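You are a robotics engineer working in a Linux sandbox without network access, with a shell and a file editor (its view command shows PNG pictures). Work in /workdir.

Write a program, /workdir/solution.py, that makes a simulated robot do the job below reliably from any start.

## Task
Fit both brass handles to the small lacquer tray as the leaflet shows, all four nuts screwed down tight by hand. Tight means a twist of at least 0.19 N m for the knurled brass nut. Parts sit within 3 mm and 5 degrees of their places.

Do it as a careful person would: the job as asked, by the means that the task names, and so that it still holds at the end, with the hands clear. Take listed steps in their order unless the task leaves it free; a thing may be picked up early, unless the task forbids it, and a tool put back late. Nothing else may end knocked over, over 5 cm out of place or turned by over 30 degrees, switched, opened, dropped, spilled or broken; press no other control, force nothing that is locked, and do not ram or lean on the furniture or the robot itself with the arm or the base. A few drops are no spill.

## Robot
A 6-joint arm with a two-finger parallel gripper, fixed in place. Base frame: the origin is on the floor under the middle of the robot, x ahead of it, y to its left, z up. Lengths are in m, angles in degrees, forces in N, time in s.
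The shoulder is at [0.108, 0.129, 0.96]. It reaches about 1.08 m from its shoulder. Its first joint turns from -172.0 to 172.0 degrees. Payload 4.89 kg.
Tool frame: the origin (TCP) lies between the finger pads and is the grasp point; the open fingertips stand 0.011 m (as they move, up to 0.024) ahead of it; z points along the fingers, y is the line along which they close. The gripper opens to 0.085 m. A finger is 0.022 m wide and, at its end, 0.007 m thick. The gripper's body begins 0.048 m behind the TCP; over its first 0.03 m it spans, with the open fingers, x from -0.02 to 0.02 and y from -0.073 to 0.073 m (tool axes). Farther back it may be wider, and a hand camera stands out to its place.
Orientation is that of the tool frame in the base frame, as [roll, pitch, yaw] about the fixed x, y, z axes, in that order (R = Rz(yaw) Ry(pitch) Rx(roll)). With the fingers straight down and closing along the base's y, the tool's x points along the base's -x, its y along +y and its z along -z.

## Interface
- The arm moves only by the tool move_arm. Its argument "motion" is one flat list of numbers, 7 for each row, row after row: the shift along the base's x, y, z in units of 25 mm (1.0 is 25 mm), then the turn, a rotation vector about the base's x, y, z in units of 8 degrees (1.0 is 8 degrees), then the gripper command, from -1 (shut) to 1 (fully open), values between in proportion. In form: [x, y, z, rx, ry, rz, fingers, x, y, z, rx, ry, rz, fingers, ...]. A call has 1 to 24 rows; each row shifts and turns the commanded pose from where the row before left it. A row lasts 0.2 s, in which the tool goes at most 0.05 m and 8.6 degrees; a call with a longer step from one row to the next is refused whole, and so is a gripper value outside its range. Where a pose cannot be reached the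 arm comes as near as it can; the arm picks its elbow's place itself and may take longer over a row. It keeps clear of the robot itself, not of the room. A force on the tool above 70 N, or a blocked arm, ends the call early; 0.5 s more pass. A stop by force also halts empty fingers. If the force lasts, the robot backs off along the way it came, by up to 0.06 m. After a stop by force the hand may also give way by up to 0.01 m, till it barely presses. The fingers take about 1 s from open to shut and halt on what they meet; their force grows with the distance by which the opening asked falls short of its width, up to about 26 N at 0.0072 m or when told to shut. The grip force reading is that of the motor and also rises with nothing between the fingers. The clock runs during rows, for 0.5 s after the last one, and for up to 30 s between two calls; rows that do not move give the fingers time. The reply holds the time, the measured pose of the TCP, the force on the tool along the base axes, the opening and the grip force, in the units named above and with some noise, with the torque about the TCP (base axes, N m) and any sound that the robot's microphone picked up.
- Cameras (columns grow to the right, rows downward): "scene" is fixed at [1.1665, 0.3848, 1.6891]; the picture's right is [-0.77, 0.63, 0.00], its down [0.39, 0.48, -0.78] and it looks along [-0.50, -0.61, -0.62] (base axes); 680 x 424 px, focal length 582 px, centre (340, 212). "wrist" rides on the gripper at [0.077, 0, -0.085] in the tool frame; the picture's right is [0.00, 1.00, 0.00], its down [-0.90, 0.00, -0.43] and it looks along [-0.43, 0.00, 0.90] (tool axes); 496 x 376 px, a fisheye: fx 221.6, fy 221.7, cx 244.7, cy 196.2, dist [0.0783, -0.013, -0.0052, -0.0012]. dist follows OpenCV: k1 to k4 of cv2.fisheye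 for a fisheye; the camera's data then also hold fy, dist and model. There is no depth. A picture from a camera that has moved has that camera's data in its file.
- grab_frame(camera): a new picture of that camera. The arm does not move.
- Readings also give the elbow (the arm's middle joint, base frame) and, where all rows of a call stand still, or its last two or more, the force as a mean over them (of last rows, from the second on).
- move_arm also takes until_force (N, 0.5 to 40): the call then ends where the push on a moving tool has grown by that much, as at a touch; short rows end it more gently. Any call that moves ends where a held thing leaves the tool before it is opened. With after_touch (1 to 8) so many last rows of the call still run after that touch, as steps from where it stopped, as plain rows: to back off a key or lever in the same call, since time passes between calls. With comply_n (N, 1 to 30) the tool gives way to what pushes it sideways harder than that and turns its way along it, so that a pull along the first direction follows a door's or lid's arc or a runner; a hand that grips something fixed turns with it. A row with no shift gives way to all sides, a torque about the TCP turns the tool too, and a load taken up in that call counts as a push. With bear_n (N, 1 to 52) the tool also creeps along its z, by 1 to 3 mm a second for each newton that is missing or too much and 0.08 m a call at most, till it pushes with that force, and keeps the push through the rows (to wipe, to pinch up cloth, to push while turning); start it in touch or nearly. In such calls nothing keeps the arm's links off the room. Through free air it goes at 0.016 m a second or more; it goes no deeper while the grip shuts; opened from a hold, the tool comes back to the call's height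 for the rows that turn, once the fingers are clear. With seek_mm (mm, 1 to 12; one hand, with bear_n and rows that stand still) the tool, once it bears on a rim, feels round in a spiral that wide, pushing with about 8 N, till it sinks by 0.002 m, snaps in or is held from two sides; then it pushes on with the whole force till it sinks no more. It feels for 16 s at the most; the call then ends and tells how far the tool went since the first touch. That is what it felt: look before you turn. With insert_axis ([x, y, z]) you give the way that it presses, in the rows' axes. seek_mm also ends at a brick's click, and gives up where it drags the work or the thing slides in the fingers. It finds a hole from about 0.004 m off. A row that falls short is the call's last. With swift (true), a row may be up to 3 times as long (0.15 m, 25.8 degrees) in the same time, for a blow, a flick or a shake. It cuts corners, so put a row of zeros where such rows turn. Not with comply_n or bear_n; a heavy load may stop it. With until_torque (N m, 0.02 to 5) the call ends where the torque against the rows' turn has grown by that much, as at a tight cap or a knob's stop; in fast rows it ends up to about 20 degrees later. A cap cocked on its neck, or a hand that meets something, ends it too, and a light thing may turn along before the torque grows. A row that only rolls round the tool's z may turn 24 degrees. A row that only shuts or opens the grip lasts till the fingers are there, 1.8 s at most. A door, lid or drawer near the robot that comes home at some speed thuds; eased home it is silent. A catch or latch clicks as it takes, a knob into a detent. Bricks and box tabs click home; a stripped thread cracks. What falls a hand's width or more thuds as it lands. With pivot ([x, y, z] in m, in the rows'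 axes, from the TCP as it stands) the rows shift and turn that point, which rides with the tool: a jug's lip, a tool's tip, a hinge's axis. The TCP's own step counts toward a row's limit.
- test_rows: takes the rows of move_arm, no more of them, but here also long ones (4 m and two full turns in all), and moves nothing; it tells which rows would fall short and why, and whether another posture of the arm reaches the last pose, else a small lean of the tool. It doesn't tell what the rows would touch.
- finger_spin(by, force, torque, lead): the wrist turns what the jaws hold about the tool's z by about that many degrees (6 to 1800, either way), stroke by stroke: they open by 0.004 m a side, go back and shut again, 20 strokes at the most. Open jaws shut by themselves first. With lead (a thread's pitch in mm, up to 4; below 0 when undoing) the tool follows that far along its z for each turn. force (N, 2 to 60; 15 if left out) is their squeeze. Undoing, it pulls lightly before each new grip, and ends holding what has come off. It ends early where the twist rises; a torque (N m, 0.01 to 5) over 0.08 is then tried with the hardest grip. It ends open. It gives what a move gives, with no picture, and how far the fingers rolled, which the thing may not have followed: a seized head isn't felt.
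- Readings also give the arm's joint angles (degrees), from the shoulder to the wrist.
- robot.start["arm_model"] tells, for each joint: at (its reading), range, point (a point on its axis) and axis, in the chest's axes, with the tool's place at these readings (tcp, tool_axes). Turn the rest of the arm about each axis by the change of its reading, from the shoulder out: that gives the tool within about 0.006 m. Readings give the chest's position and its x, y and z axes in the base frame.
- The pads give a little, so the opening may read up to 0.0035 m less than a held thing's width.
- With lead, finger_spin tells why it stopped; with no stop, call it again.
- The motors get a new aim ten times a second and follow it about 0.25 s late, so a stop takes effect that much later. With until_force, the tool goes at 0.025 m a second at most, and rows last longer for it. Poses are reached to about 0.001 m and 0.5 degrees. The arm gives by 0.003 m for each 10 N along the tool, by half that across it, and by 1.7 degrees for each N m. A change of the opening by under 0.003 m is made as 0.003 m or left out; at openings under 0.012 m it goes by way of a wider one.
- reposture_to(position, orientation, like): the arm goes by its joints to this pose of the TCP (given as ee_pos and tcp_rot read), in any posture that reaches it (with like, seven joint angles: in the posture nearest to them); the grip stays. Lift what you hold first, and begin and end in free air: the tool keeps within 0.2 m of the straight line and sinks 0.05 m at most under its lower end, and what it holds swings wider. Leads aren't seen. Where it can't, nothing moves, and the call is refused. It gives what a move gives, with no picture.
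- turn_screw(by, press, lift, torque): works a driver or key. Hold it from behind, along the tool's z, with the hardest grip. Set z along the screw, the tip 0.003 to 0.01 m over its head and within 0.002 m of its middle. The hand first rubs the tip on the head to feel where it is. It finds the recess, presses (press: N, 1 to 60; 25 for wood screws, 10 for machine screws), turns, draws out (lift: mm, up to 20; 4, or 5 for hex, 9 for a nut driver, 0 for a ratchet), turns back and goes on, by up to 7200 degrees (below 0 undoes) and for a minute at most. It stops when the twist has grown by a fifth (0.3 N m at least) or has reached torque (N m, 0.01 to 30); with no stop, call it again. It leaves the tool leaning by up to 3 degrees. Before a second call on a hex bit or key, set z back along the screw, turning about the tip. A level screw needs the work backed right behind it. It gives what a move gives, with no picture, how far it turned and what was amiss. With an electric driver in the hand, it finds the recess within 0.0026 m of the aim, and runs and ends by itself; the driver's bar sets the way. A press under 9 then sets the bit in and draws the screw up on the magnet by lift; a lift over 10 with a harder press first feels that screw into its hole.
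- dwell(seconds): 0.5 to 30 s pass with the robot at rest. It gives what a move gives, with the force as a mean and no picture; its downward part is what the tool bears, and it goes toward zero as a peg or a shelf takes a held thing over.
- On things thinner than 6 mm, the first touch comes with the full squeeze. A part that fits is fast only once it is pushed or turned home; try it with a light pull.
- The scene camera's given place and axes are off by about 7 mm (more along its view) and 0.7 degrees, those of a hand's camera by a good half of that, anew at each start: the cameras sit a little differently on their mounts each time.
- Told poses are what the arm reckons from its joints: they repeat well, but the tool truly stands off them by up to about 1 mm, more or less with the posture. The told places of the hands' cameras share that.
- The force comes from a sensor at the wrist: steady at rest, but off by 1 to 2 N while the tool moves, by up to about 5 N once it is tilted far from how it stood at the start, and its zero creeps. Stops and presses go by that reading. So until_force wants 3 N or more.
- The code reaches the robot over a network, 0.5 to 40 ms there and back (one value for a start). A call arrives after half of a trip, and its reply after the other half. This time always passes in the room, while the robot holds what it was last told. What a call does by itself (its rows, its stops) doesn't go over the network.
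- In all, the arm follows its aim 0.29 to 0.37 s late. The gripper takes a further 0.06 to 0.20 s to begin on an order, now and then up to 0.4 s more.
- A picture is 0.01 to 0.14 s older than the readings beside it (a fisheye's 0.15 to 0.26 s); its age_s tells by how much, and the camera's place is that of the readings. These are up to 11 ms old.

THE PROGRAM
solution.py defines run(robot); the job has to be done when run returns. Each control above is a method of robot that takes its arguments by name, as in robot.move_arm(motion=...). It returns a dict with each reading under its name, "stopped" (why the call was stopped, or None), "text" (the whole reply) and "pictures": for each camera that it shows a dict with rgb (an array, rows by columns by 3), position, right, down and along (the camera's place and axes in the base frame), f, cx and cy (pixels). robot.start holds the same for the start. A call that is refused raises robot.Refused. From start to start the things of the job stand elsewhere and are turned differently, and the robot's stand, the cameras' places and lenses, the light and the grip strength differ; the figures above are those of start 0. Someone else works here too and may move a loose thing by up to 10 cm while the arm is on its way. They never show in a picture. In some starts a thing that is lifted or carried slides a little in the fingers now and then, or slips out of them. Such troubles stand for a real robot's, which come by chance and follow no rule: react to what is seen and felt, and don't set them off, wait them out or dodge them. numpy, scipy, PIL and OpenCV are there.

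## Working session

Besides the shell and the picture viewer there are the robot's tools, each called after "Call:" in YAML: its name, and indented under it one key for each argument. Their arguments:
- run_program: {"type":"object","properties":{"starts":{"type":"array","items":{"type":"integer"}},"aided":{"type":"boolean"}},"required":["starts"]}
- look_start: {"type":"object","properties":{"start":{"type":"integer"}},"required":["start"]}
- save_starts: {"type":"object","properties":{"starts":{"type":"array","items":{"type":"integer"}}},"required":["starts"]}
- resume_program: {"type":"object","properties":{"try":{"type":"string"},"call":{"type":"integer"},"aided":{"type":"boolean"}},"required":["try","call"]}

Start 0 reads:
t: 0.0
ee_pos: [0.559, -0.0417, 1.107]
tcp_rot: [-180.0, 0.0, 180.0]
ft_force: [0.0, 0.0, 0.0]
ft_torque: [0.0, 0.0, 0.0]
opening: 0.0853
grasp_force: 0.0
joint angles: [-20.3, -1.1, 0.0, 96.3, 95.2, 90.0, -20.3]
elbow: [0.0551, 0.009, 1.385]
chest position: [-0.0001, 0.0001, 0.9598]
chest axes: [[1.0, 0.0, 0.0], [0.0, 1.0, 0.0], [0.0, 0.0, 1.0]]
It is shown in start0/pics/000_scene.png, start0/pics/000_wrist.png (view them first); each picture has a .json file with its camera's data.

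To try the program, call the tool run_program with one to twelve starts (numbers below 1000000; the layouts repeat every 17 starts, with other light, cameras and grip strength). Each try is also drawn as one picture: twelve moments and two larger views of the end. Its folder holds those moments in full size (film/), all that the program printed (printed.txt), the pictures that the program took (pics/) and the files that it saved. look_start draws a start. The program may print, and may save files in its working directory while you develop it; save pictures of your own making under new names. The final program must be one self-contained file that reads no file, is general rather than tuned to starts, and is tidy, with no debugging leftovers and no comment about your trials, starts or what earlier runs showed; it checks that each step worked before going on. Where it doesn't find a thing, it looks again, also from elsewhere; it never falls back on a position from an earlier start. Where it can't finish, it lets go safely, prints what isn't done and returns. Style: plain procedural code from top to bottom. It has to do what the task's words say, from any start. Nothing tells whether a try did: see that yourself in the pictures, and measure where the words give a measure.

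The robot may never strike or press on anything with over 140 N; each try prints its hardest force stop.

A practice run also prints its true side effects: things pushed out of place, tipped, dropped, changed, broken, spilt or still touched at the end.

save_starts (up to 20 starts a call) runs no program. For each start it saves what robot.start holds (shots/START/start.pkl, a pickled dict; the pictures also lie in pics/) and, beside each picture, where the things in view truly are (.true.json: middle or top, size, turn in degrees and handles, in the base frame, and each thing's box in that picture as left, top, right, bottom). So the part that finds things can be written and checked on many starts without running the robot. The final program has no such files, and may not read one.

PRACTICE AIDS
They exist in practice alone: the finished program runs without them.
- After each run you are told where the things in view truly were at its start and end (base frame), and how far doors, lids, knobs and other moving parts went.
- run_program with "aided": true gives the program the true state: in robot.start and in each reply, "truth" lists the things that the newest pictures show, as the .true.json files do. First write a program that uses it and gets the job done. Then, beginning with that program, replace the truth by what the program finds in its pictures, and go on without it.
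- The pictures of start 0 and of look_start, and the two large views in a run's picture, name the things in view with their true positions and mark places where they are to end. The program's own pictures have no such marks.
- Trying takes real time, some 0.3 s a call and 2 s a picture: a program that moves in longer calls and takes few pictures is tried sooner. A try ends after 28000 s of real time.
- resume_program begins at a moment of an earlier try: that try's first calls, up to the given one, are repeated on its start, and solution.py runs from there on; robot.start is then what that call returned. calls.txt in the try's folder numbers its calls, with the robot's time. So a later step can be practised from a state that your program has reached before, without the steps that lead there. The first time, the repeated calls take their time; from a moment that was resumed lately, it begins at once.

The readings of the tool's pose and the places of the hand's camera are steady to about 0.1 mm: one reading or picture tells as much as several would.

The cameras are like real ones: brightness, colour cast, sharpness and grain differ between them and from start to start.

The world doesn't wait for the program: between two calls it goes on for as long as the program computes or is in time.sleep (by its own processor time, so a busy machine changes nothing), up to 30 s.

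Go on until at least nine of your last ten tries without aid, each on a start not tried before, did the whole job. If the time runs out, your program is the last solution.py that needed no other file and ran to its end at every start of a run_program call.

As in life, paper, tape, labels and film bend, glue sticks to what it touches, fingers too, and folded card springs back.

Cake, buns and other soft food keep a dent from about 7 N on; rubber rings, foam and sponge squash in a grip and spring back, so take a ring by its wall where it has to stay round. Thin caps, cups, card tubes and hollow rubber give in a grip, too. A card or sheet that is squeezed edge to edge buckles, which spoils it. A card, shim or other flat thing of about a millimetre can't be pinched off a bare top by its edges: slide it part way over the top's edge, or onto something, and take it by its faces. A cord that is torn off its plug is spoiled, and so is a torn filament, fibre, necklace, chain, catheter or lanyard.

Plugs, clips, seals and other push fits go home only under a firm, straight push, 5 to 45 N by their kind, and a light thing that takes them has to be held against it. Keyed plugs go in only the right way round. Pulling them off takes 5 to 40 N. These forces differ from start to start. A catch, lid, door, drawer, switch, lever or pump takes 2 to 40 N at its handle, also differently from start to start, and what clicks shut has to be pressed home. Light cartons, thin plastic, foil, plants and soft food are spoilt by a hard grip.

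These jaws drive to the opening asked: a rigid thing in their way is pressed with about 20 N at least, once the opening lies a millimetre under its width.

```bash
cd /workdir; ls -laR . | head -50; cat start0/pics/*.json; nproc; free -g; python3 -V
```

```text
.:
total 16
drwxr-xr-x  4 agent agent 4096 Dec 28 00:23 .
drwxr-xr-x 22 root  root  4096 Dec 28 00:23 ..
drwxr-xr-x  2 agent agent 4096 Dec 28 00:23 pics
drwxr-xr-x  3 agent agent 4096 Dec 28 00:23 start0

./pics:
total 8
drwxr-xr-x 2 agent agent 4096 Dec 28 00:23 .
drwxr-xr-x 4 agent agent 4096 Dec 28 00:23 ..

./start0:
total 12
drwxr-xr-x 3 agent agent 4096 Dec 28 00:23 .
drwxr-xr-x 4 agent agent 4096 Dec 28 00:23 ..
drwxr-xr-x 2 agent agent 4096 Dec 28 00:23 pics

./start0/pics:
total 772
drwxr-xr-x 2 agent agent   4096 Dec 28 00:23 .
drwxr-xr-x 3 agent agent   4096 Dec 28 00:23 ..
-rw-r--r-- 1 agent agent    197 Jan  1  1970 000_scene.json
-rw-r--r-- 1 agent agent 496669 Jan  1  1970 000_scene.png
-rw-r--r-- 1 agent agent    272 Jan  1  1970 000_wrist.json
-rw-r--r-- 1 agent agent 271673 Jan  1  1970 000_wrist.png
{"position": [1.1665, 0.3848, 1.6891], "right": [-0.7741, 0.633, 0.0], "down": [0.3922, 0.4797, -0.7849], "along": [-0.4969, -0.6076, -0.6196], "f": 582.5, "cx": 340.0, "cy": 212.0, "age_s": 0.096}{"position": [0.4825, -0.0418, 1.1916], "right": [-0.0001, 1.0, 0.0006], "down": [0.902, -0.0001, 0.4318], "along": [0.4318, 0.0005, -0.902], "f": 221.6, "cx": 244.7, "cy": 196.2, "fy": 221.7, "dist": [0.0783, -0.013, -0.0052, -0.0012], "model": "fisheye", "age_s": 0.206}2
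               total        used        free      shared  buff/cache   available
Mem:               3           0           3           0           0           3
Swap:              0           0           0
Python 3.13.15
```

View /workdir/start0/pics/000_scene.png

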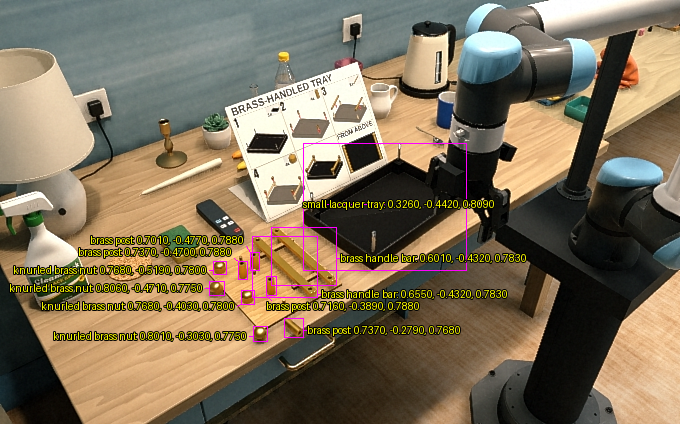

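View /workdir/start0/pics/000_wrist.png

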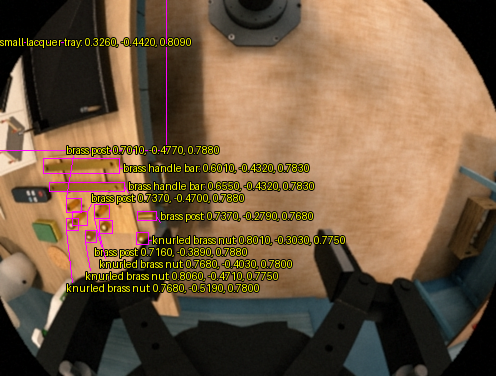

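Call:
save_starts:
  starts: [0,1,2,3,4,5,6,7,8,9,10,11,12,13,14,15,16]

```text
shots/0: start.pkl, pics/000_scene.true.json, pics/000_wrist.true.json
shots/1: start.pkl, pics/000_scene.true.json, pics/000_wrist.true.json
shots/2: start.pkl, pics/000_scene.true.json, pics/000_wrist.true.json
shots/3: start.pkl, pics/000_scene.true.json, pics/000_wrist.true.json
shots/4: start.pkl, pics/000_scene.true.json, pics/000_wrist.true.json
shots/5: start.pkl, pics/000_scene.true.json, pics/000_wrist.true.json
shots/6: start.pkl, pics/000_scene.true.json, pics/000_wrist.true.json
shots/7: start.pkl, pics/000_scene.true.json, pics/000_wrist.true.json
shots/8: start.pkl, pics/000_scene.true.json, pics/000_wrist.true.json
shots/9: start.pkl, pics/000_scene.true.json, pics/000_wrist.true.json
shots/10: start.pkl, pics/000_scene.true.json, pics/000_wrist.true.json
shots/11: start.pkl, pics/000_scene.true.json, pics/000_wrist.true.json
shots/12: start.pkl, pics/000_scene.true.json, pics/000_wrist.true.json
shots/13: start.pkl, pics/000_scene.true.json, pics/000_wrist.true.json
shots/14: start.pkl, pics/000_scene.true.json, pics/000_wrist.true.json
shots/15: start.pkl, pics/000_scene.true.json, pics/000_wrist.true.json
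shots/16: start.pkl, pics/000_scene.true.json, pics/000_wrist.true.json
```

```bash
cd /workdir; ls -R shots/0; cat shots/0/pics/000_scene.true.json; echo; python3 -c "
import pickle
d=pickle.load(open('shots/0/start.pkl','rb'))
for k,v in d.items():
    if k=='pictures':
        for c,p in v.items(): print(c,{a:(b.shape if a=='rgb' else b) for a,b in p.items()})
    else: print(k,v)
"; pip list 2>/dev/null
```

```text
shots/0:
pics
start.pkl

shots/0/pics:
000_scene.json
000_scene.png
000_scene.true.json
000_wrist.json
000_wrist.png
000_wrist.true.json
{"time_s": 0.0, "things": [{"name": "small lacquer tray", "centre": [0.326, -0.442, 0.809], "size": [0.36, 0.24, 0.098], "yaw": -175.0, "tilt": 0, "foot_top_z": [0.76, 0.858], "box": [303, 143, 466, 270]}, {"name": "brass post", "centre": [0.737, -0.47, 0.788], "size": [0.018, 0.018, 0.04], "yaw": 90.0, "tilt": 0, "foot_top_z": [0.768, 0.808], "box": [238, 261, 247, 279]}, {"name": "brass post", "centre": [0.737, -0.279, 0.768], "size": [0.018, 0.018, 0.04], "yaw": 5.0, "tilt": 90, "foot_top_z": [0.757, 0.78], "box": [284, 318, 303, 337]}, {"name": "brass post", "centre": [0.716, -0.389, 0.788], "size": [0.018, 0.018, 0.04], "yaw": 35.0, "tilt": 0, "foot_top_z": [0.768, 0.808], "box": [266, 276, 276, 295]}, {"name": "brass post", "centre": [0.701, -0.477, 0.788], "size": [0.018, 0.018, 0.04], "yaw": 56.0, "tilt": 0, "foot_top_z": [0.768, 0.808], "box": [250, 252, 259, 270]}, {"name": "brass handle bar", "centre": [0.655, -0.432, 0.783], "size": [0.018, 0.23, 0.01], "yaw": 180.0, "tilt": 0, "foot_top_z": [0.778, 0.788], "box": [252, 236, 317, 297]}, {"name": "brass handle bar", "centre": [0.601, -0.432, 0.783], "size": [0.018, 0.23, 0.01], "yaw": 180.0, "tilt": 0, "foot_top_z": [0.778, 0.788], "box": [271, 227, 336, 285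]}, {"name": "knurled brass nut", "centre": [0.801, -0.303, 0.775], "size": [0.026, 0.026, 0.024], "yaw": 25.0, "tilt": 23, "foot_top_z": [0.758, 0.792], "box": [253, 326, 267, 341]}, {"name": "knurled brass nut", "centre": [0.768, -0.403, 0.78], "size": [0.026, 0.026, 0.024], "yaw": 0.0, "tilt": 0, "foot_top_z": [0.768, 0.791], "box": [241, 290, 254, 304]}, {"name": "knurled brass nut", "centre": [0.806, -0.471, 0.775], "size": [0.026, 0.026, 0.024], "yaw": -157.0, "tilt": 24, "foot_top_z": [0.758, 0.793], "box": [209, 281, 224, 295]}, {"name": "knurled brass nut", "centre": [0.768, -0.519, 0.78], "size": [0.026, 0.026, 0.024], "yaw": 0.0, "tilt": 0, "foot_top_z": [0.768, 0.791], "box": [213, 261, 226, 274]}]}
stopped None
text t: 0.0
ee_pos: [0.559, -0.0417, 1.107]
tcp_rot: [-180.0, 0.0, 180.0]
ft_force: [0.0, 0.0, 0.0]
ft_torque: [0.0, 0.0, 0.0]
opening: 0.0853
grasp_force: 0.0
joint angles: [-20.3, -1.1, 0.0, 96.3, 95.2, 90.0, -20.3]
elbow: [0.0551, 0.009, 1.385]
chest position: [-0.0001, 0.0001, 0.9598]
chest axes: [[1.0, 0.0, 0.0], [0.0, 1.0, 0.0], [0.0, 0.0, 1.0]]
t 0.0
ee_pos [0.559, -0.0417, 1.107]
tcp_rot [-180.0, 0.0, 180.0]
ft_force [0.0, 0.0, 0.0]
ft_torque [0.0, 0.0, 0.0]
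opening 0.0853
grasp_force 0.0
joint angles [-20.3, -1.1, 0.0, 96.3, 95.2, 90.0, -20.3]
elbow [0.0551, 0.009, 1.385]
chest position [-0.0001, 0.0001, 0.9598]
chest axes [[1.0, 0.0, 0.0], [0.0, 1.0, 0.0], [0.0, 0.0, 1.0]]
scene {'position': array([1.1665, 0.3848, 1.6891]), 'right': array([-0.7741,  0.633 ,  0.    ]), 'down': array([ 0.3922,  0.4797, -0.7849]), 'along': array([-0.4969, -0.6076, -0.6196]), 'f': 582.5, 'cx': 340.0, 'cy': 212.0, 'age_s': 0.096, 'rgb': (424, 680, 3)}
wrist {'position': array([ 0.4825, -0.0418,  1.1916]), 'right': array([-1.e-04,  1.e+00,  6.e-04]), 'down': array([ 9.020e-01, -1.000e-04,  4.318e-01]), 'along': array([ 4.318e-01,  5.000e-04, -9.020e-01]), 'f': 221.6, 'cx': 244.7, 'cy': 196.2, 'fy': 221.7, 'dist': array([ 0.0783, -0.013 , -0.0052, -0.0012]), 'model': 'fisheye', 'age_s': 0.206, 'rgb': (376, 496, 3)}
arm_model {'at': [-20.31, -1.08, 0.0, 96.31, 95.24, 90.01, -20.31], 'range': [[-170.0, 170.0], [-95.0, 112.0], [0.0, 0.0], [2.0, 164.0], [-66.0, 273.0], [-170.0, 170.0], [-175.0, 175.0]], 'point': [[0.06, 0.0, 0.0], [0.1079, 0.1294, 0.0], [0.1079, 0.1294, 0.0], [0.0549, 0.0093, 0.4249], [0.421, -0.1262, 0.3892], [0.4651, -0.0071, 0.3892], [0.5589, -0.0418, 0.2892]], 'axis': [[0.0, 0.0, 1.0], [0.3471, 0.9378, 0.0], [0.0, 0.0, 0.0], [0.3471, 0.9378, 0.0], [-0.3471, -0.9378, 0.0], [-0.9378, 0.3471, -0.0001], [0.0001, -0.0001, -1.0]], 'slides': [False, False, False, False, False, False, False], 'tcp': [0.5589, -0.0418, 0.1471], 'tool_axes': [[-1.0, 0.0001, -0.0001], [0.0001, 1.0, -0.0001], [0.0001, -0.0001, -1.0]]}
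```

View /workdir/c.png

```text
The path /workdir/c.png does not exist. Please provide a valid path.
```

```bash
cd /workdir; python3 -c "
import pickle,json,numpy as np,cv2
ims=[]
for s in range(17):
    d=pickle.load(open(f'shots/{s}/start.pkl','rb'))
    t=json.load(open(f'shots/{s}/pics/000_scene.true.json'))
    p=d['pictures']['scene']
    print('START',s,d['ee_pos'],d['tcp_rot'],d['joint angles'],p['position'],p['f'])
    if s>3:
      for x in t['things']: 
        if 'size' in x: print('  ',x['name'][-10:],x['centre'],x['yaw'],x['tilt'], x['size'] if 'brass' not in x['name'] else '')
        else: print('  ',x)
    ims.append(cv2.resize(p['rgb'][:,:,::-1],(680,424)))
ims.append(ims[0]*0)
for k in range(3):
    cv2.imwrite(f'm{k}.png',np.vstack([np.hstack(ims[k*6+i*2:k*6+i*2+2]) for i in range(3)]))
d=pickle.load(open(f'shots/0/start.pkl','rb'))
im=d['pictures']['scene']['rgb'][:,:,::-1]
cv2.imwrite('c.png',cv2.resize(im[50:350,190:490],None,fx=4,fy=4,interpolation=cv2.INTER_CUBIC))
"
```

```text
START 0 [0.559, -0.0417, 1.107] [-180.0, 0.0, 180.0] [-20.3, -1.1, 0.0, 96.3, 95.2, 90.0, -20.3] [1.1665 0.3848 1.6891] 582.5
START 1 [0.1581, 0.504, 1.0454] [180.0, 0.0, 180.0] [63.9, 2.1, 0.0, 102.2, 104.4, 90.0, 63.9] [ 0.1639 -0.4532  1.4047] 582.5
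START 2 [0.1555, -0.4235, 1.0897] [-179.8, -0.1, -180.0] [-95.3, -10.5, 0.0, 107.3, 97.0, 90.0, -95.3] [-0.375  -0.2041  1.3498] 582.5
START 3 [0.0003, -0.5603, 1.0616] [180.0, 0.0, 180.0] [-109.9, 8.5, 0.0, 92.8, 101.3, 90.0, -109.9] [ 0.806  -0.1581  1.6245] 397.2
START 4 [0.1673, -0.5308, 1.0125] [-180.0, 0.0, 180.0] [-92.9, 7.3, 0.0, 101.7, 109.0, 90.0, -92.9] [ 1.0196 -0.1124  1.5228] 456.5
   cquer tray [0.256, -0.456, 0.809] 178.0 0 [0.36, 0.24, 0.098]
   brass post [0.64, -0.353, 0.788] 164.0 0 
   brass post [0.607, -0.464, 0.788] 103.0 0 
   brass post [0.466, -0.499, 0.78] -71.0 0 
   brass post [0.621, -0.428, 0.788] -23.0 0 
   handle bar [0.567, -0.425, 0.783] -178.0 0 
   handle bar [0.513, -0.426, 0.783] -178.0 0 
    brass nut [0.743, -0.334, 0.772] 117.0 180 
    brass nut [0.679, -0.393, 0.78] 2.0 0 
    brass nut [0.701, -0.441, 0.78] -56.0 0 
    brass nut [0.698, -0.495, 0.78] 77.0 0 
   ay leaflet [0.232, -0.711, 0.893] -179.0 0 [0.42, 0.193, 0.265]
   teaspoon [-0.14, -0.64, 0.767] 80.0 0 [0.14, 0.029, 0.014]
   llow tulip [0.276, -0.858, 0.768] 5.0 18 [0.294, 0.024, 0.025]
START 5 [0.618, -0.1503, 1.0731] [180.0, 0.0, 180.0] [-28.5, 10.2, 0.0, 89.1, 99.3, 90.0, -28.5] [ 0.9632 -0.1327  1.4834] 499.7
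   cquer tray [0.162, -0.604, 0.809] -177.0 0 [0.36, 0.24, 0.098]
   brass post [0.569, -0.524, 0.788] 73.0 0 
   brass post [0.569, -0.455, 0.78] -6.0 0 
   brass post [0.55, -0.573, 0.788] 177.0 0 
   brass post [0.586, -0.664, 0.788] -132.0 0 
   handle bar [0.489, -0.586, 0.783] 177.0 0 
   handle bar [0.435, -0.583, 0.783] 177.0 0 
    brass nut [0.649, -0.463, 0.772] -16.0 0 
    brass nut [0.603, -0.562, 0.78] -3.0 0 
    brass nut [0.653, -0.597, 0.772] 64.0 0 
    brass nut [0.654, -0.682, 0.772] 5.0 0 
START 6 [0.2618, -0.386, 1.1022] [-180.0, 0.0, -180.0] [-80.3, -10.3, 0.0, 105.3, 95.0, 90.0, -80.3] [ 0.8925 -0.344   1.5385] 464.5
   cquer tray [0.189, -0.598, 0.809] -1.0 0 [0.36, 0.24, 0.098]
   brass post [0.559, -0.531, 0.788] 17.0 0 
   brass post [0.554, -0.576, 0.788] -59.0 0 
   brass post [0.563, -0.494, 0.788] 46.0 0 
   brass post [0.583, -0.662, 0.788] -14.0 0 
   handle bar [0.512, -0.578, 0.783] 176.0 0 
   handle bar [0.458, -0.574, 0.783] 176.0 0 
    brass nut [0.631, -0.499, 0.78] -4.0 0 
    brass nut [0.627, -0.557, 0.78] -4.0 0 
    brass nut [0.648, -0.598, 0.78] 2.0 0 
    brass nut [0.619, -0.672, 0.78] -4.0 0 
START 7 [0.1074, -0.5299, 1.0682] [180.0, 0.0, 180.0] [-99.5, 4.0, 0.0, 96.8, 100.9, 90.0, -99.5] [ 0.8489 -0.1018  1.5346] 509.0
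   cquer tray [0.196, -0.485, 0.809] 178.0 0 [0.36, 0.24, 0.098]
   brass post [0.565, -0.329, 0.768] 4.0 90 
   brass post [0.555, -0.626, 0.768] -166.0 90 
   brass post [0.416, -0.45, 0.78] 147.0 0 
   brass post [0.54, -0.483, 0.788] 118.0 0 
   handle bar [0.505, -0.482, 0.783] 180.0 0 
   handle bar [0.451, -0.482, 0.783] 180.0 0 
    brass nut [0.618, -0.395, 0.78] 0.0 0 
    brass nut [0.641, -0.449, 0.78] 173.0 0 
    brass nut [0.634, -0.524, 0.78] 25.0 0 
    brass nut [0.618, -0.569, 0.78] 0.0 0 
   ay leaflet [0.181, -0.738, 0.893] -177.0 0 [0.42, 0.193, 0.265]
   teaspoon [-0.19, -0.69, 0.767] 80.0 0 [0.14, 0.029, 0.014]
START 8 [0.0324, -0.5176, 1.0705] [-180.0, 0.0, -180.0] [-108.0, 2.1, 0.0, 98.6, 100.6, 90.0, -108.1] [ 0.9714 -0.0045  1.5024] 477.1
   cquer tray [0.256, -0.508, 0.809] -179.0 0 [0.36, 0.24, 0.098]
   brass post [0.671, -0.418, 0.788] 120.0 0 
   brass post [0.647, -0.539, 0.788] -10.0 0 
   brass post [0.642, -0.373, 0.788] 6.0 0 
   brass post [0.642, -0.491, 0.788] -141.0 0 
   handle bar [0.605, -0.482, 0.783] -180.0 0 
   handle bar [0.551, -0.482, 0.783] -180.0 0 
    brass nut [0.756, -0.371, 0.775] -126.0 26 
    brass nut [0.712, -0.461, 0.78] 106.0 0 
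    brass nut [0.729, -0.528, 0.78] 85.0 0 
    brass nut [0.786, -0.606, 0.772] -131.0 180 
   teaspoon [-0.09, -0.69, 0.767] 80.0 0 [0.14, 0.029, 0.014]
   ay leaflet [0.267, -0.746, 0.893] -180.0 0 [0.42, 0.193, 0.265]
   mug [-0.21, -0.7, 0.807] 150.0 0 [0.116, 0.078, 0.095]
   {'name': 'right table drawer', 'centre': [-0.05, -0.51, 0.65], 'handles': [[-0.05, -0.31, 0.667]], 'moves': 'slides', 'axis': [0.0, 1.0, 0.0], 'now': 0.0, 'shut_open': [0.0, 0.33], 'box': [446, 165, 540, 264]}
START 9 [0.5714, -0.1114, 1.0763] [180.0, 0.0, 180.0] [-27.1, 2.6, 0.0, 97.1, 99.8, 90.0, -27.1] [ 1.1447 -0.1095  1.4952] 515.6
   cquer tray [0.35, -0.467, 0.809] -178.0 0 [0.36, 0.24, 0.098]
   brass post [0.82, -0.509, 0.768] -90.0 90 
   brass post [0.769, -0.305, 0.78] -65.0 0 
   brass post [0.714, -0.303, 0.78] 91.0 0 
   brass post [0.69, -0.545, 0.788] 155.0 0 
   handle bar [0.655, -0.432, 0.783] 180.0 0 
   handle bar [0.601, -0.432, 0.783] 180.0 0 
    brass nut [0.768, -0.345, 0.78] 0.0 0 
    brass nut [0.712, -0.383, 0.78] -168.0 0 
    brass nut [0.772, -0.442, 0.78] -90.0 0 
    brass nut [0.821, -0.562, 0.772] 131.0 0 
START 10 [0.1135, -0.4806, 1.0279] [-180.0, 0.0, 180.0] [-99.8, -1.3, 0.0, 108.4, 107.0, 90.0, -99.8] [1.1776 0.1652 1.6974] 582.5
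   cquer tray [0.261, -0.445, 0.809] -172.0 0 [0.36, 0.24, 0.098]
   brass post [0.646, -0.5, 0.788] 71.0 0 
   brass post [0.613, -0.403, 0.788] 0.0 0 
   brass post [0.593, -0.509, 0.788] 50.0 0 
   brass post [0.649, -0.304, 0.78] 68.0 0 
   handle bar [0.555, -0.432, 0.783] 180.0 0 
   handle bar [0.501, -0.432, 0.783] 180.0 0 
    brass nut [0.65, -0.372, 0.78] 80.0 0 
    brass nut [0.734, -0.39, 0.773] 157.0 153 
    brass nut [0.597, -0.465, 0.78] 34.0 0 
    brass nut [0.656, -0.592, 0.772] -158.0 180 
   ay leaflet [0.25, -0.705, 0.893] 180.0 0 [0.42, 0.193, 0.265]
   teaspoon [-0.14, -0.64, 0.767] 80.0 0 [0.14, 0.029, 0.014]
   {'name': 'right table drawer', 'centre': [-0.1, -0.46, 0.65], 'handles': [[-0.1, -0.26, 0.667]], 'moves': 'slides', 'axis': [0.0, 1.0, 0.0], 'now': 0.0, 'shut_open': [0.0, 0.33], 'box': [428, 152, 510, 252]}
START 11 [0.4013, -0.1904, 1.0936] [-179.9, -0.1, 179.9] [-49.1, -16.9, 0.0, 111.4, 94.5, 90.1, -49.0] [ 0.9932 -0.2302  1.5539] 448.6
   cquer tray [0.278, -0.489, 0.809] 179.0 0 [0.36, 0.24, 0.098]
   brass post [0.664, -0.506, 0.788] 169.0 0 
   brass post [0.68, -0.451, 0.788] 5.0 0 
   brass post [0.702, -0.624, 0.768] 5.0 90 
   brass post [0.69, -0.566, 0.788] 5.0 0 
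   handle bar [0.624, -0.484, 0.783] -175.0 0 
   handle bar [0.571, -0.489, 0.783] -175.0 0 
    brass nut [0.744, -0.366, 0.78] 65.0 0 
    brass nut [0.694, -0.403, 0.78] 49.0 0 
    brass nut [0.739, -0.504, 0.78] 5.0 0 
    brass nut [0.744, -0.561, 0.78] 5.0 0 
START 12 [0.0222, -0.5953, 1.0296] [-180.0, 0.0, -180.0] [-106.6, 14.0, 0.0, 91.0, 104.9, 90.0, -106.6] [ 0.7656 -0.2051  1.6088] 446.5
   cquer tray [0.109, -0.513, 0.809] -178.0 0 [0.36, 0.24, 0.098]
   brass post [0.528, -0.374, 0.788] 40.0 0 
   brass post [0.367, -0.503, 0.78] 54.0 0 
   brass post [0.368, -0.462, 0.78] 171.0 0 
   brass post [0.492, -0.584, 0.788] 18.0 0 
   handle bar [0.455, -0.482, 0.783] 180.0 0 
   handle bar [0.401, -0.482, 0.783] 180.0 0 
    brass nut [0.576, -0.351, 0.775] 140.0 22 
    brass nut [0.607, -0.462, 0.775] -86.0 25 
    brass nut [0.568, -0.511, 0.78] 0.0 0 
    brass nut [0.559, -0.595, 0.78] -170.0 0 
   ay leaflet [0.174, -0.766, 0.893] -179.0 0 [0.42, 0.193, 0.265]
   teaspoon [-0.24, -0.69, 0.767] 80.0 0 [0.14, 0.029, 0.014]
   tumbler [-0.08, -0.92, 0.806] 180.0 0 [0.08, 0.078, 0.092]
   milk jug [-0.23, -0.89, 0.81] -180.0 0 [0.115, 0.075, 0.1]
   {'name': 'right table drawer', 'centre': [-0.2, -0.51, 0.65], 'handles': [[-0.2, -0.31, 0.667]], 'moves': 'slides', 'axis': [0.0, 1.0, 0.0], 'now': 0.0, 'shut_open': [0.0, 0.33], 'box': [440, 131, 460, 163]}
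START 13 [0.5352, -0.2873, 1.0353] [180.0, 0.0, 180.0] [-45.1, 8.2, 0.0, 97.1, 105.2, 90.0, -45.1] [-0.2509 -0.1765  1.5644] 582.5
   cquer tray [0.161, -0.477, 0.809] -176.0 0 [0.36, 0.24, 0.098]
   brass post [0.535, -0.401, 0.788] 100.0 0 
   brass post [0.525, -0.36, 0.788] -73.0 0 
   brass post [0.551, -0.517, 0.788] -6.0 0 
   brass post [0.528, -0.483, 0.788] -32.0 0 
   handle bar [0.49, -0.471, 0.783] -178.0 0 
   handle bar [0.436, -0.472, 0.783] -178.0 0 
    brass nut [0.6, -0.381, 0.78] 2.0 0 
    brass nut [0.671, -0.439, 0.772] 15.0 180 
    brass nut [0.673, -0.499, 0.772] -41.0 180 
    brass nut [0.614, -0.569, 0.78] 96.0 0 
   arts board [0.52, -0.47, 0.77] -178.0 0 [0.216, 0.236, 0.02]
   {'name': 'remote power key', 'centre': [0.522, -0.65, 0.784], 'handles': [[0.522, -0.65, 0.786]], 'moves': 'slides', 'axis': [0.0, 0.0, -1.0], 'now': -0.0, 'shut_open': [0.0, 0.002]}
   {'name': 'left table drawer', 'centre': [0.55, -0.51, 0.65], 'handles': [[0.55, -0.31, 0.667]], 'moves': 'slides', 'axis': [0.0, 1.0, 0.0], 'now': 0.0, 'shut_open': [0.0, 0.33], 'box': [189, 235, 222, 281]}
START 14 [0.458, -0.1342, 1.0282] [-180.0, 0.0, -180.0] [-37.2, -10.7, 0.0, 116.6, 105.9, 90.0, -37.2] [1.0579 0.1792 1.7975] 582.5
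   cquer tray [0.167, -0.436, 0.809] -175.0 0 [0.36, 0.24, 0.098]
   brass post [0.582, -0.368, 0.788] 175.0 0 
   brass post [0.569, -0.415, 0.788] -155.0 0 
   brass post [0.671, -0.342, 0.768] 91.0 90 
   brass post [0.563, -0.519, 0.788] 0.0 0 
   handle bar [0.505, -0.432, 0.783] 180.0 0 
   handle bar [0.451, -0.432, 0.783] 180.0 0 
    brass nut [0.574, -0.303, 0.776] 0.0 25 
    brass nut [0.618, -0.403, 0.78] 0.0 0 
    brass nut [0.582, -0.481, 0.78] -111.0 0 
    brass nut [0.667, -0.514, 0.773] -110.0 86 
   arts board [0.535, -0.432, 0.77] -180.0 0 [0.216, 0.236, 0.02]
START 15 [0.2175, -0.4272, 1.0635] [-179.9, 0.0, -179.9] [-86.9, -6.7, 0.0, 108.0, 101.3, 90.0, -87.0] [ 1.1546 -0.2526  1.4582] 483.2
   cquer tray [0.373, -0.48, 0.809] 178.0 0 [0.36, 0.24, 0.098]
   brass post [0.805, -0.589, 0.78] 134.0 0 
   brass post [0.709, -0.33, 0.768] 6.0 90 
   brass post [0.713, -0.511, 0.788] 0.0 0 
   brass post [0.703, -0.479, 0.788] -175.0 0 
   handle bar [0.655, -0.482, 0.783] -180.0 0 
   handle bar [0.601, -0.482, 0.783] -180.0 0 
    brass nut [0.786, -0.369, 0.78] 133.0 0 
    brass nut [0.768, -0.453, 0.78] 0.0 0 
    brass nut [0.768, -0.511, 0.78] 0.0 0 
    brass nut [0.744, -0.613, 0.775] -73.0 23 
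   ay leaflet [0.398, -0.743, 0.893] 174.0 0 [0.42, 0.193, 0.265]
START 16 [0.4735, -0.1371, 1.0238] [-180.0, 0.0, -180.0] [-36.2, -8.1, 0.0, 115.2, 107.0, 90.0, -36.2] [ 0.9326 -0.0365  1.6005] 569.4
   cquer tray [0.298, -0.536, 0.809] -172.0 0 [0.36, 0.24, 0.098]
   brass post [0.774, -0.66, 0.78] 116.0 0 
   brass post [0.72, -0.597, 0.788] -109.0 0 
   brass post [0.803, -0.511, 0.78] -33.0 0 
   brass post [0.696, -0.645, 0.788] -56.0 0 
   handle bar [0.655, -0.532, 0.783] 180.0 0 
   handle bar [0.601, -0.532, 0.783] 180.0 0 
    brass nut [0.696, -0.428, 0.78] 103.0 0 
    brass nut [0.76, -0.511, 0.78] -28.0 0 
    brass nut [0.768, -0.561, 0.78] 0.0 0 
    brass nut [0.768, -0.619, 0.78] 0.0 0 
```

View /workdir/c.png

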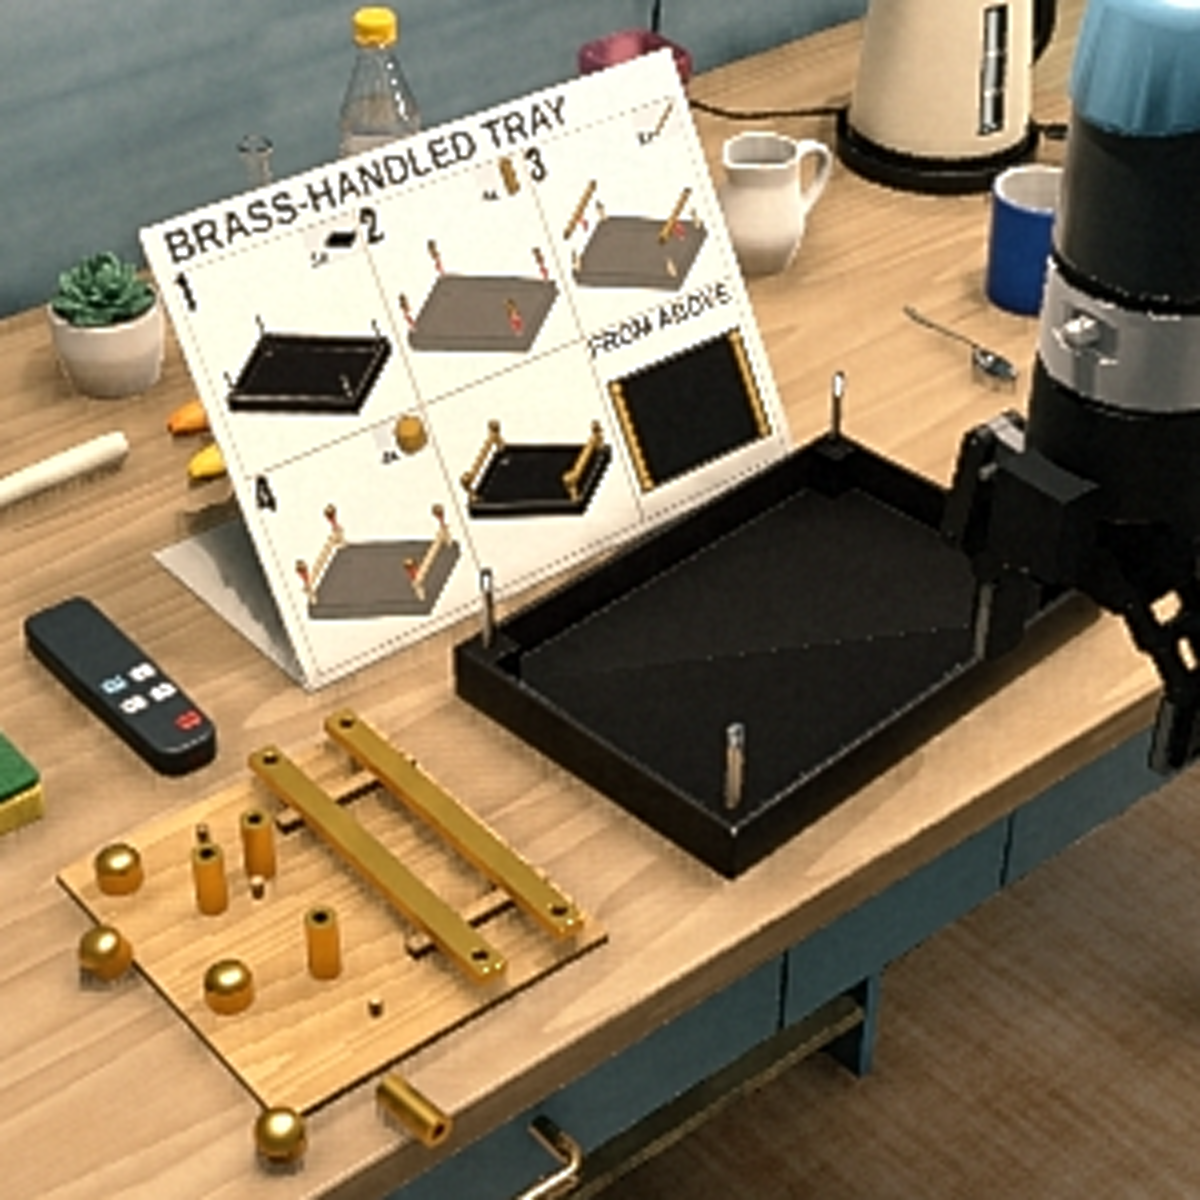

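View /workdir/m0.png

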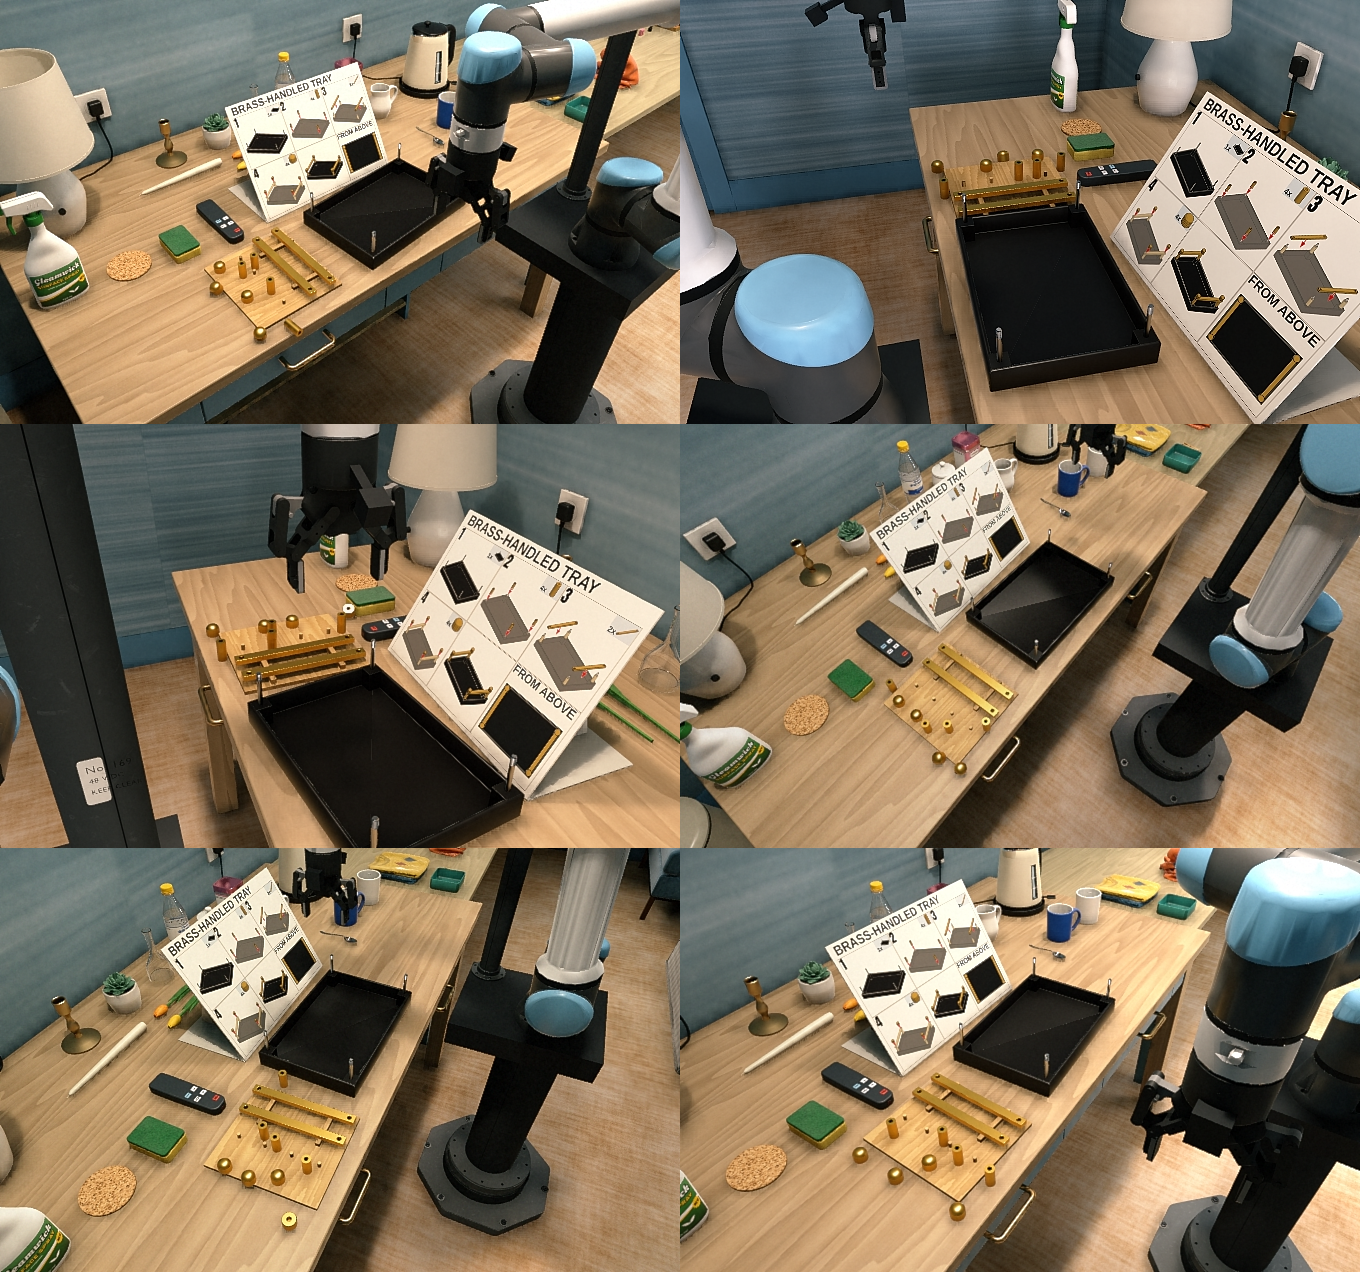

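View /workdir/m1.png

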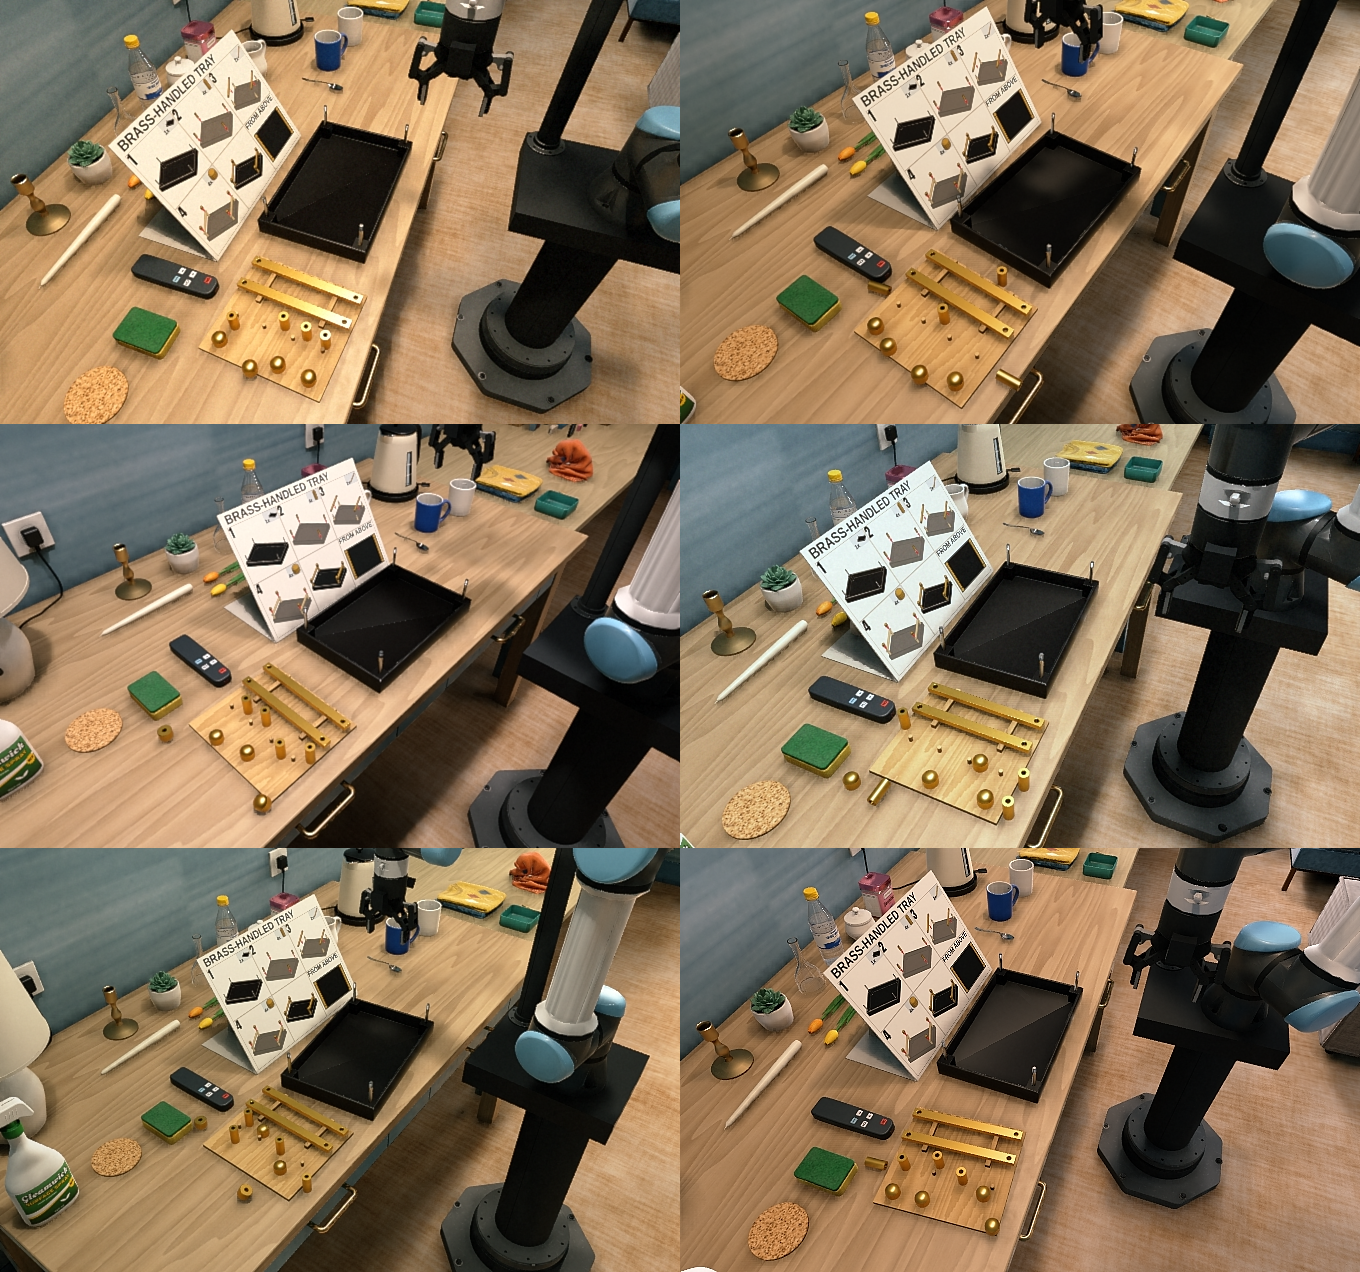

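View /workdir/m2.png

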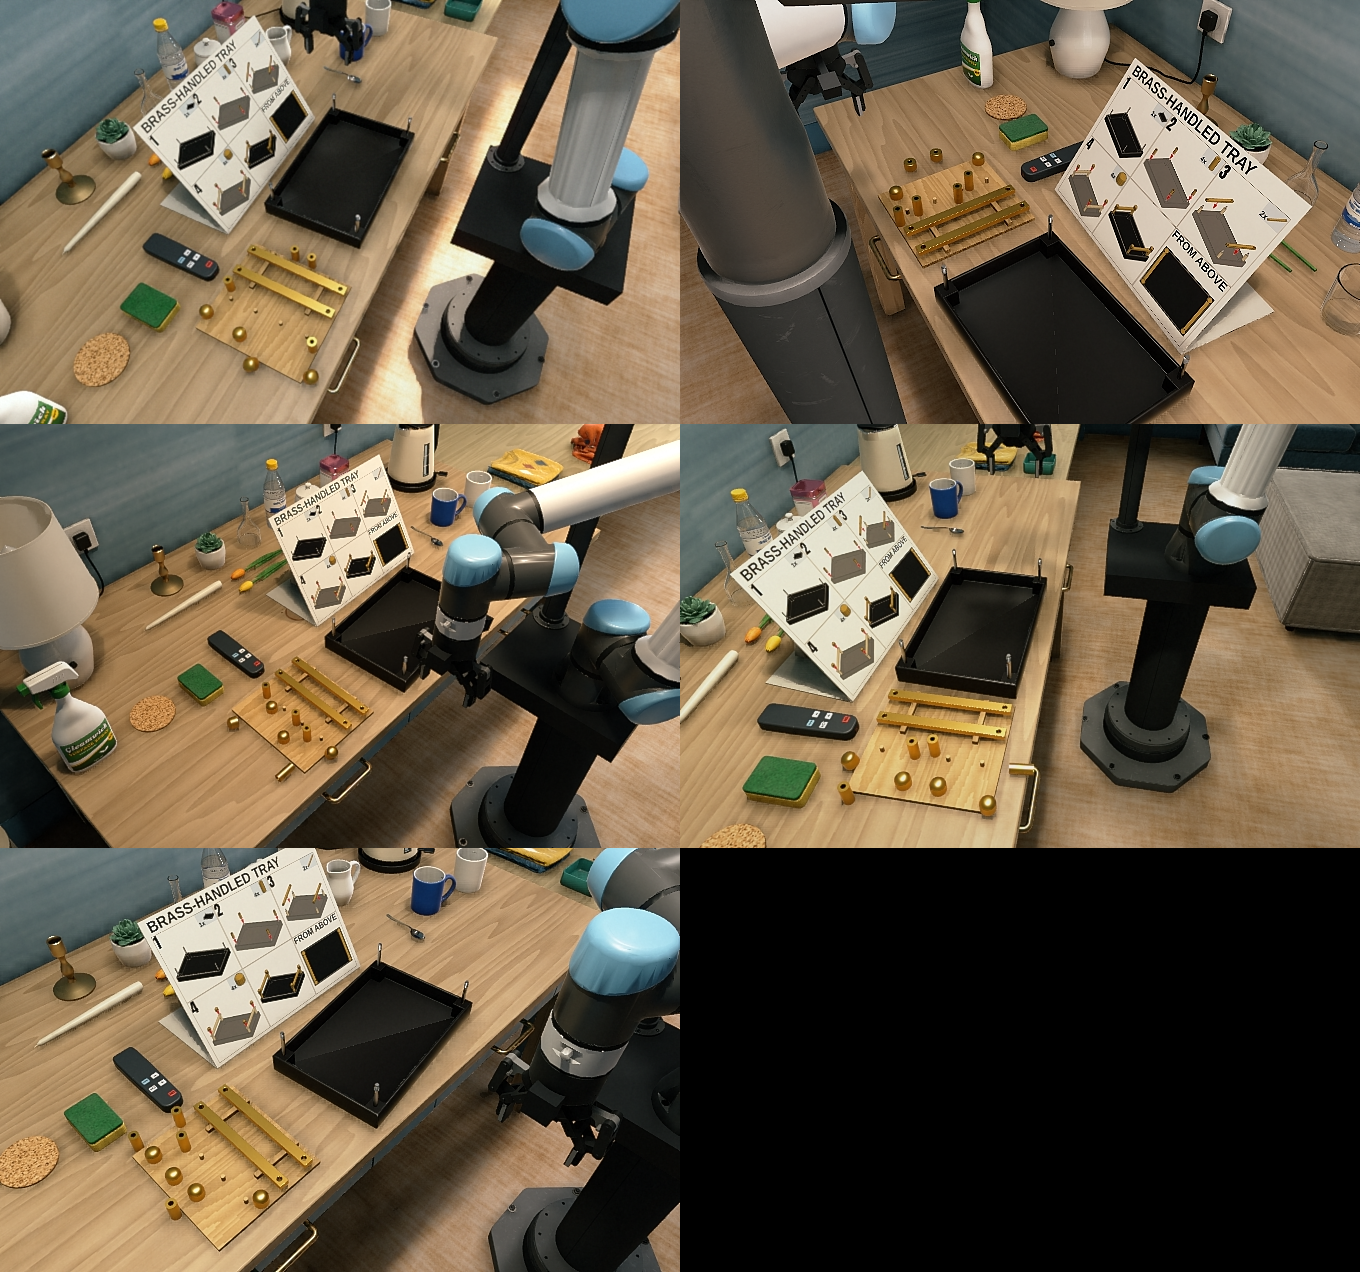

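```bash
cd /workdir; cat > lib0.py <<'EOF'
import numpy as np, time, pickle
from scipy.spatial.transform import Rotation as Rot
def down(yaw):
    return Rot.from_euler('xyz',[180,0,yaw],degrees=True).as_matrix()
S={}
def pose(r):
    return np.array(r['ee_pos']), Rot.from_euler('xyz',r['tcp_rot'],degrees=True).as_matrix()
def rows(p0,R0,p,R,g,step=0.045,astep=8.0,n=None):
    d=np.array(p)-p0; w=Rot.from_matrix(R@R0.T).as_rotvec(degrees=True)
    n=n or max(1,int(np.ceil(max(np.linalg.norm(d)/step,np.linalg.norm(w)/astep))))
    return [list(d/n/0.025)+list(w/n/8)+[g] for _ in range(n)]
def go(robot,p,R,g,**kw):
    step=kw.pop('step',0.045)
    rr=rows(S['p'],S['R'],p,R,g,step)
    for i in range(0,len(rr),24):
        r=robot.move_arm(motion=[float(x) for q in rr[i:i+24] for x in q],**kw)
    S['p'],S['R']=np.array(p,float),R
    print('go',np.round(p,4),'->',r['t'],r['ee_pos'],r['tcp_rot'],r['ft_force'],r['opening'],r['joint angles'],r['stopped'],list(r.get('pictures',{})))
    return r
EOF
cat lib0.py > solution.py; cat >> solution.py <<'EOF'
def run(robot):
    S['p'],S['R']=pose(robot.start)
    T=robot.start['truth']
    print(T)
    print([m for m in dir(robot) if not m.startswith('_')])
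    t0=time.time()
    r=go(robot,[0.66,-0.42,1.05],down(90),1)
    print(r['text']); print(r.keys(), time.time()-t0)
    print(r['truth'])
    def snap():
        t0=time.time()
        r=robot.grab_frame(camera='wrist')
        print('grab',time.time()-t0,r['text'],{k:v for k,v in r['pictures']['wrist'].items() if k!='rgb'})
    snap()
    r=go(robot,[0.72,-0.42,0.90],down(90),1)
    r=go(robot,[0.77,-0.42,0.84],down(90),1)
    r=go(robot,[0.79,-0.33,0.83],down(90),1)
    r=go(robot,[0.63,-0.36,0.84],down(90),1)
    r=go(robot,[0.48,-0.33,0.92],down(90),1)
    r=go(robot,[0.48,-0.36,0.88],down(90),1)
    r=go(robot,[0.33,-0.45,1.0],down(90),1)
    r=go(robot,[0.33,-0.50,1.0],down(90),-1)
    snap()
EOF
```

```text
(no output)
```

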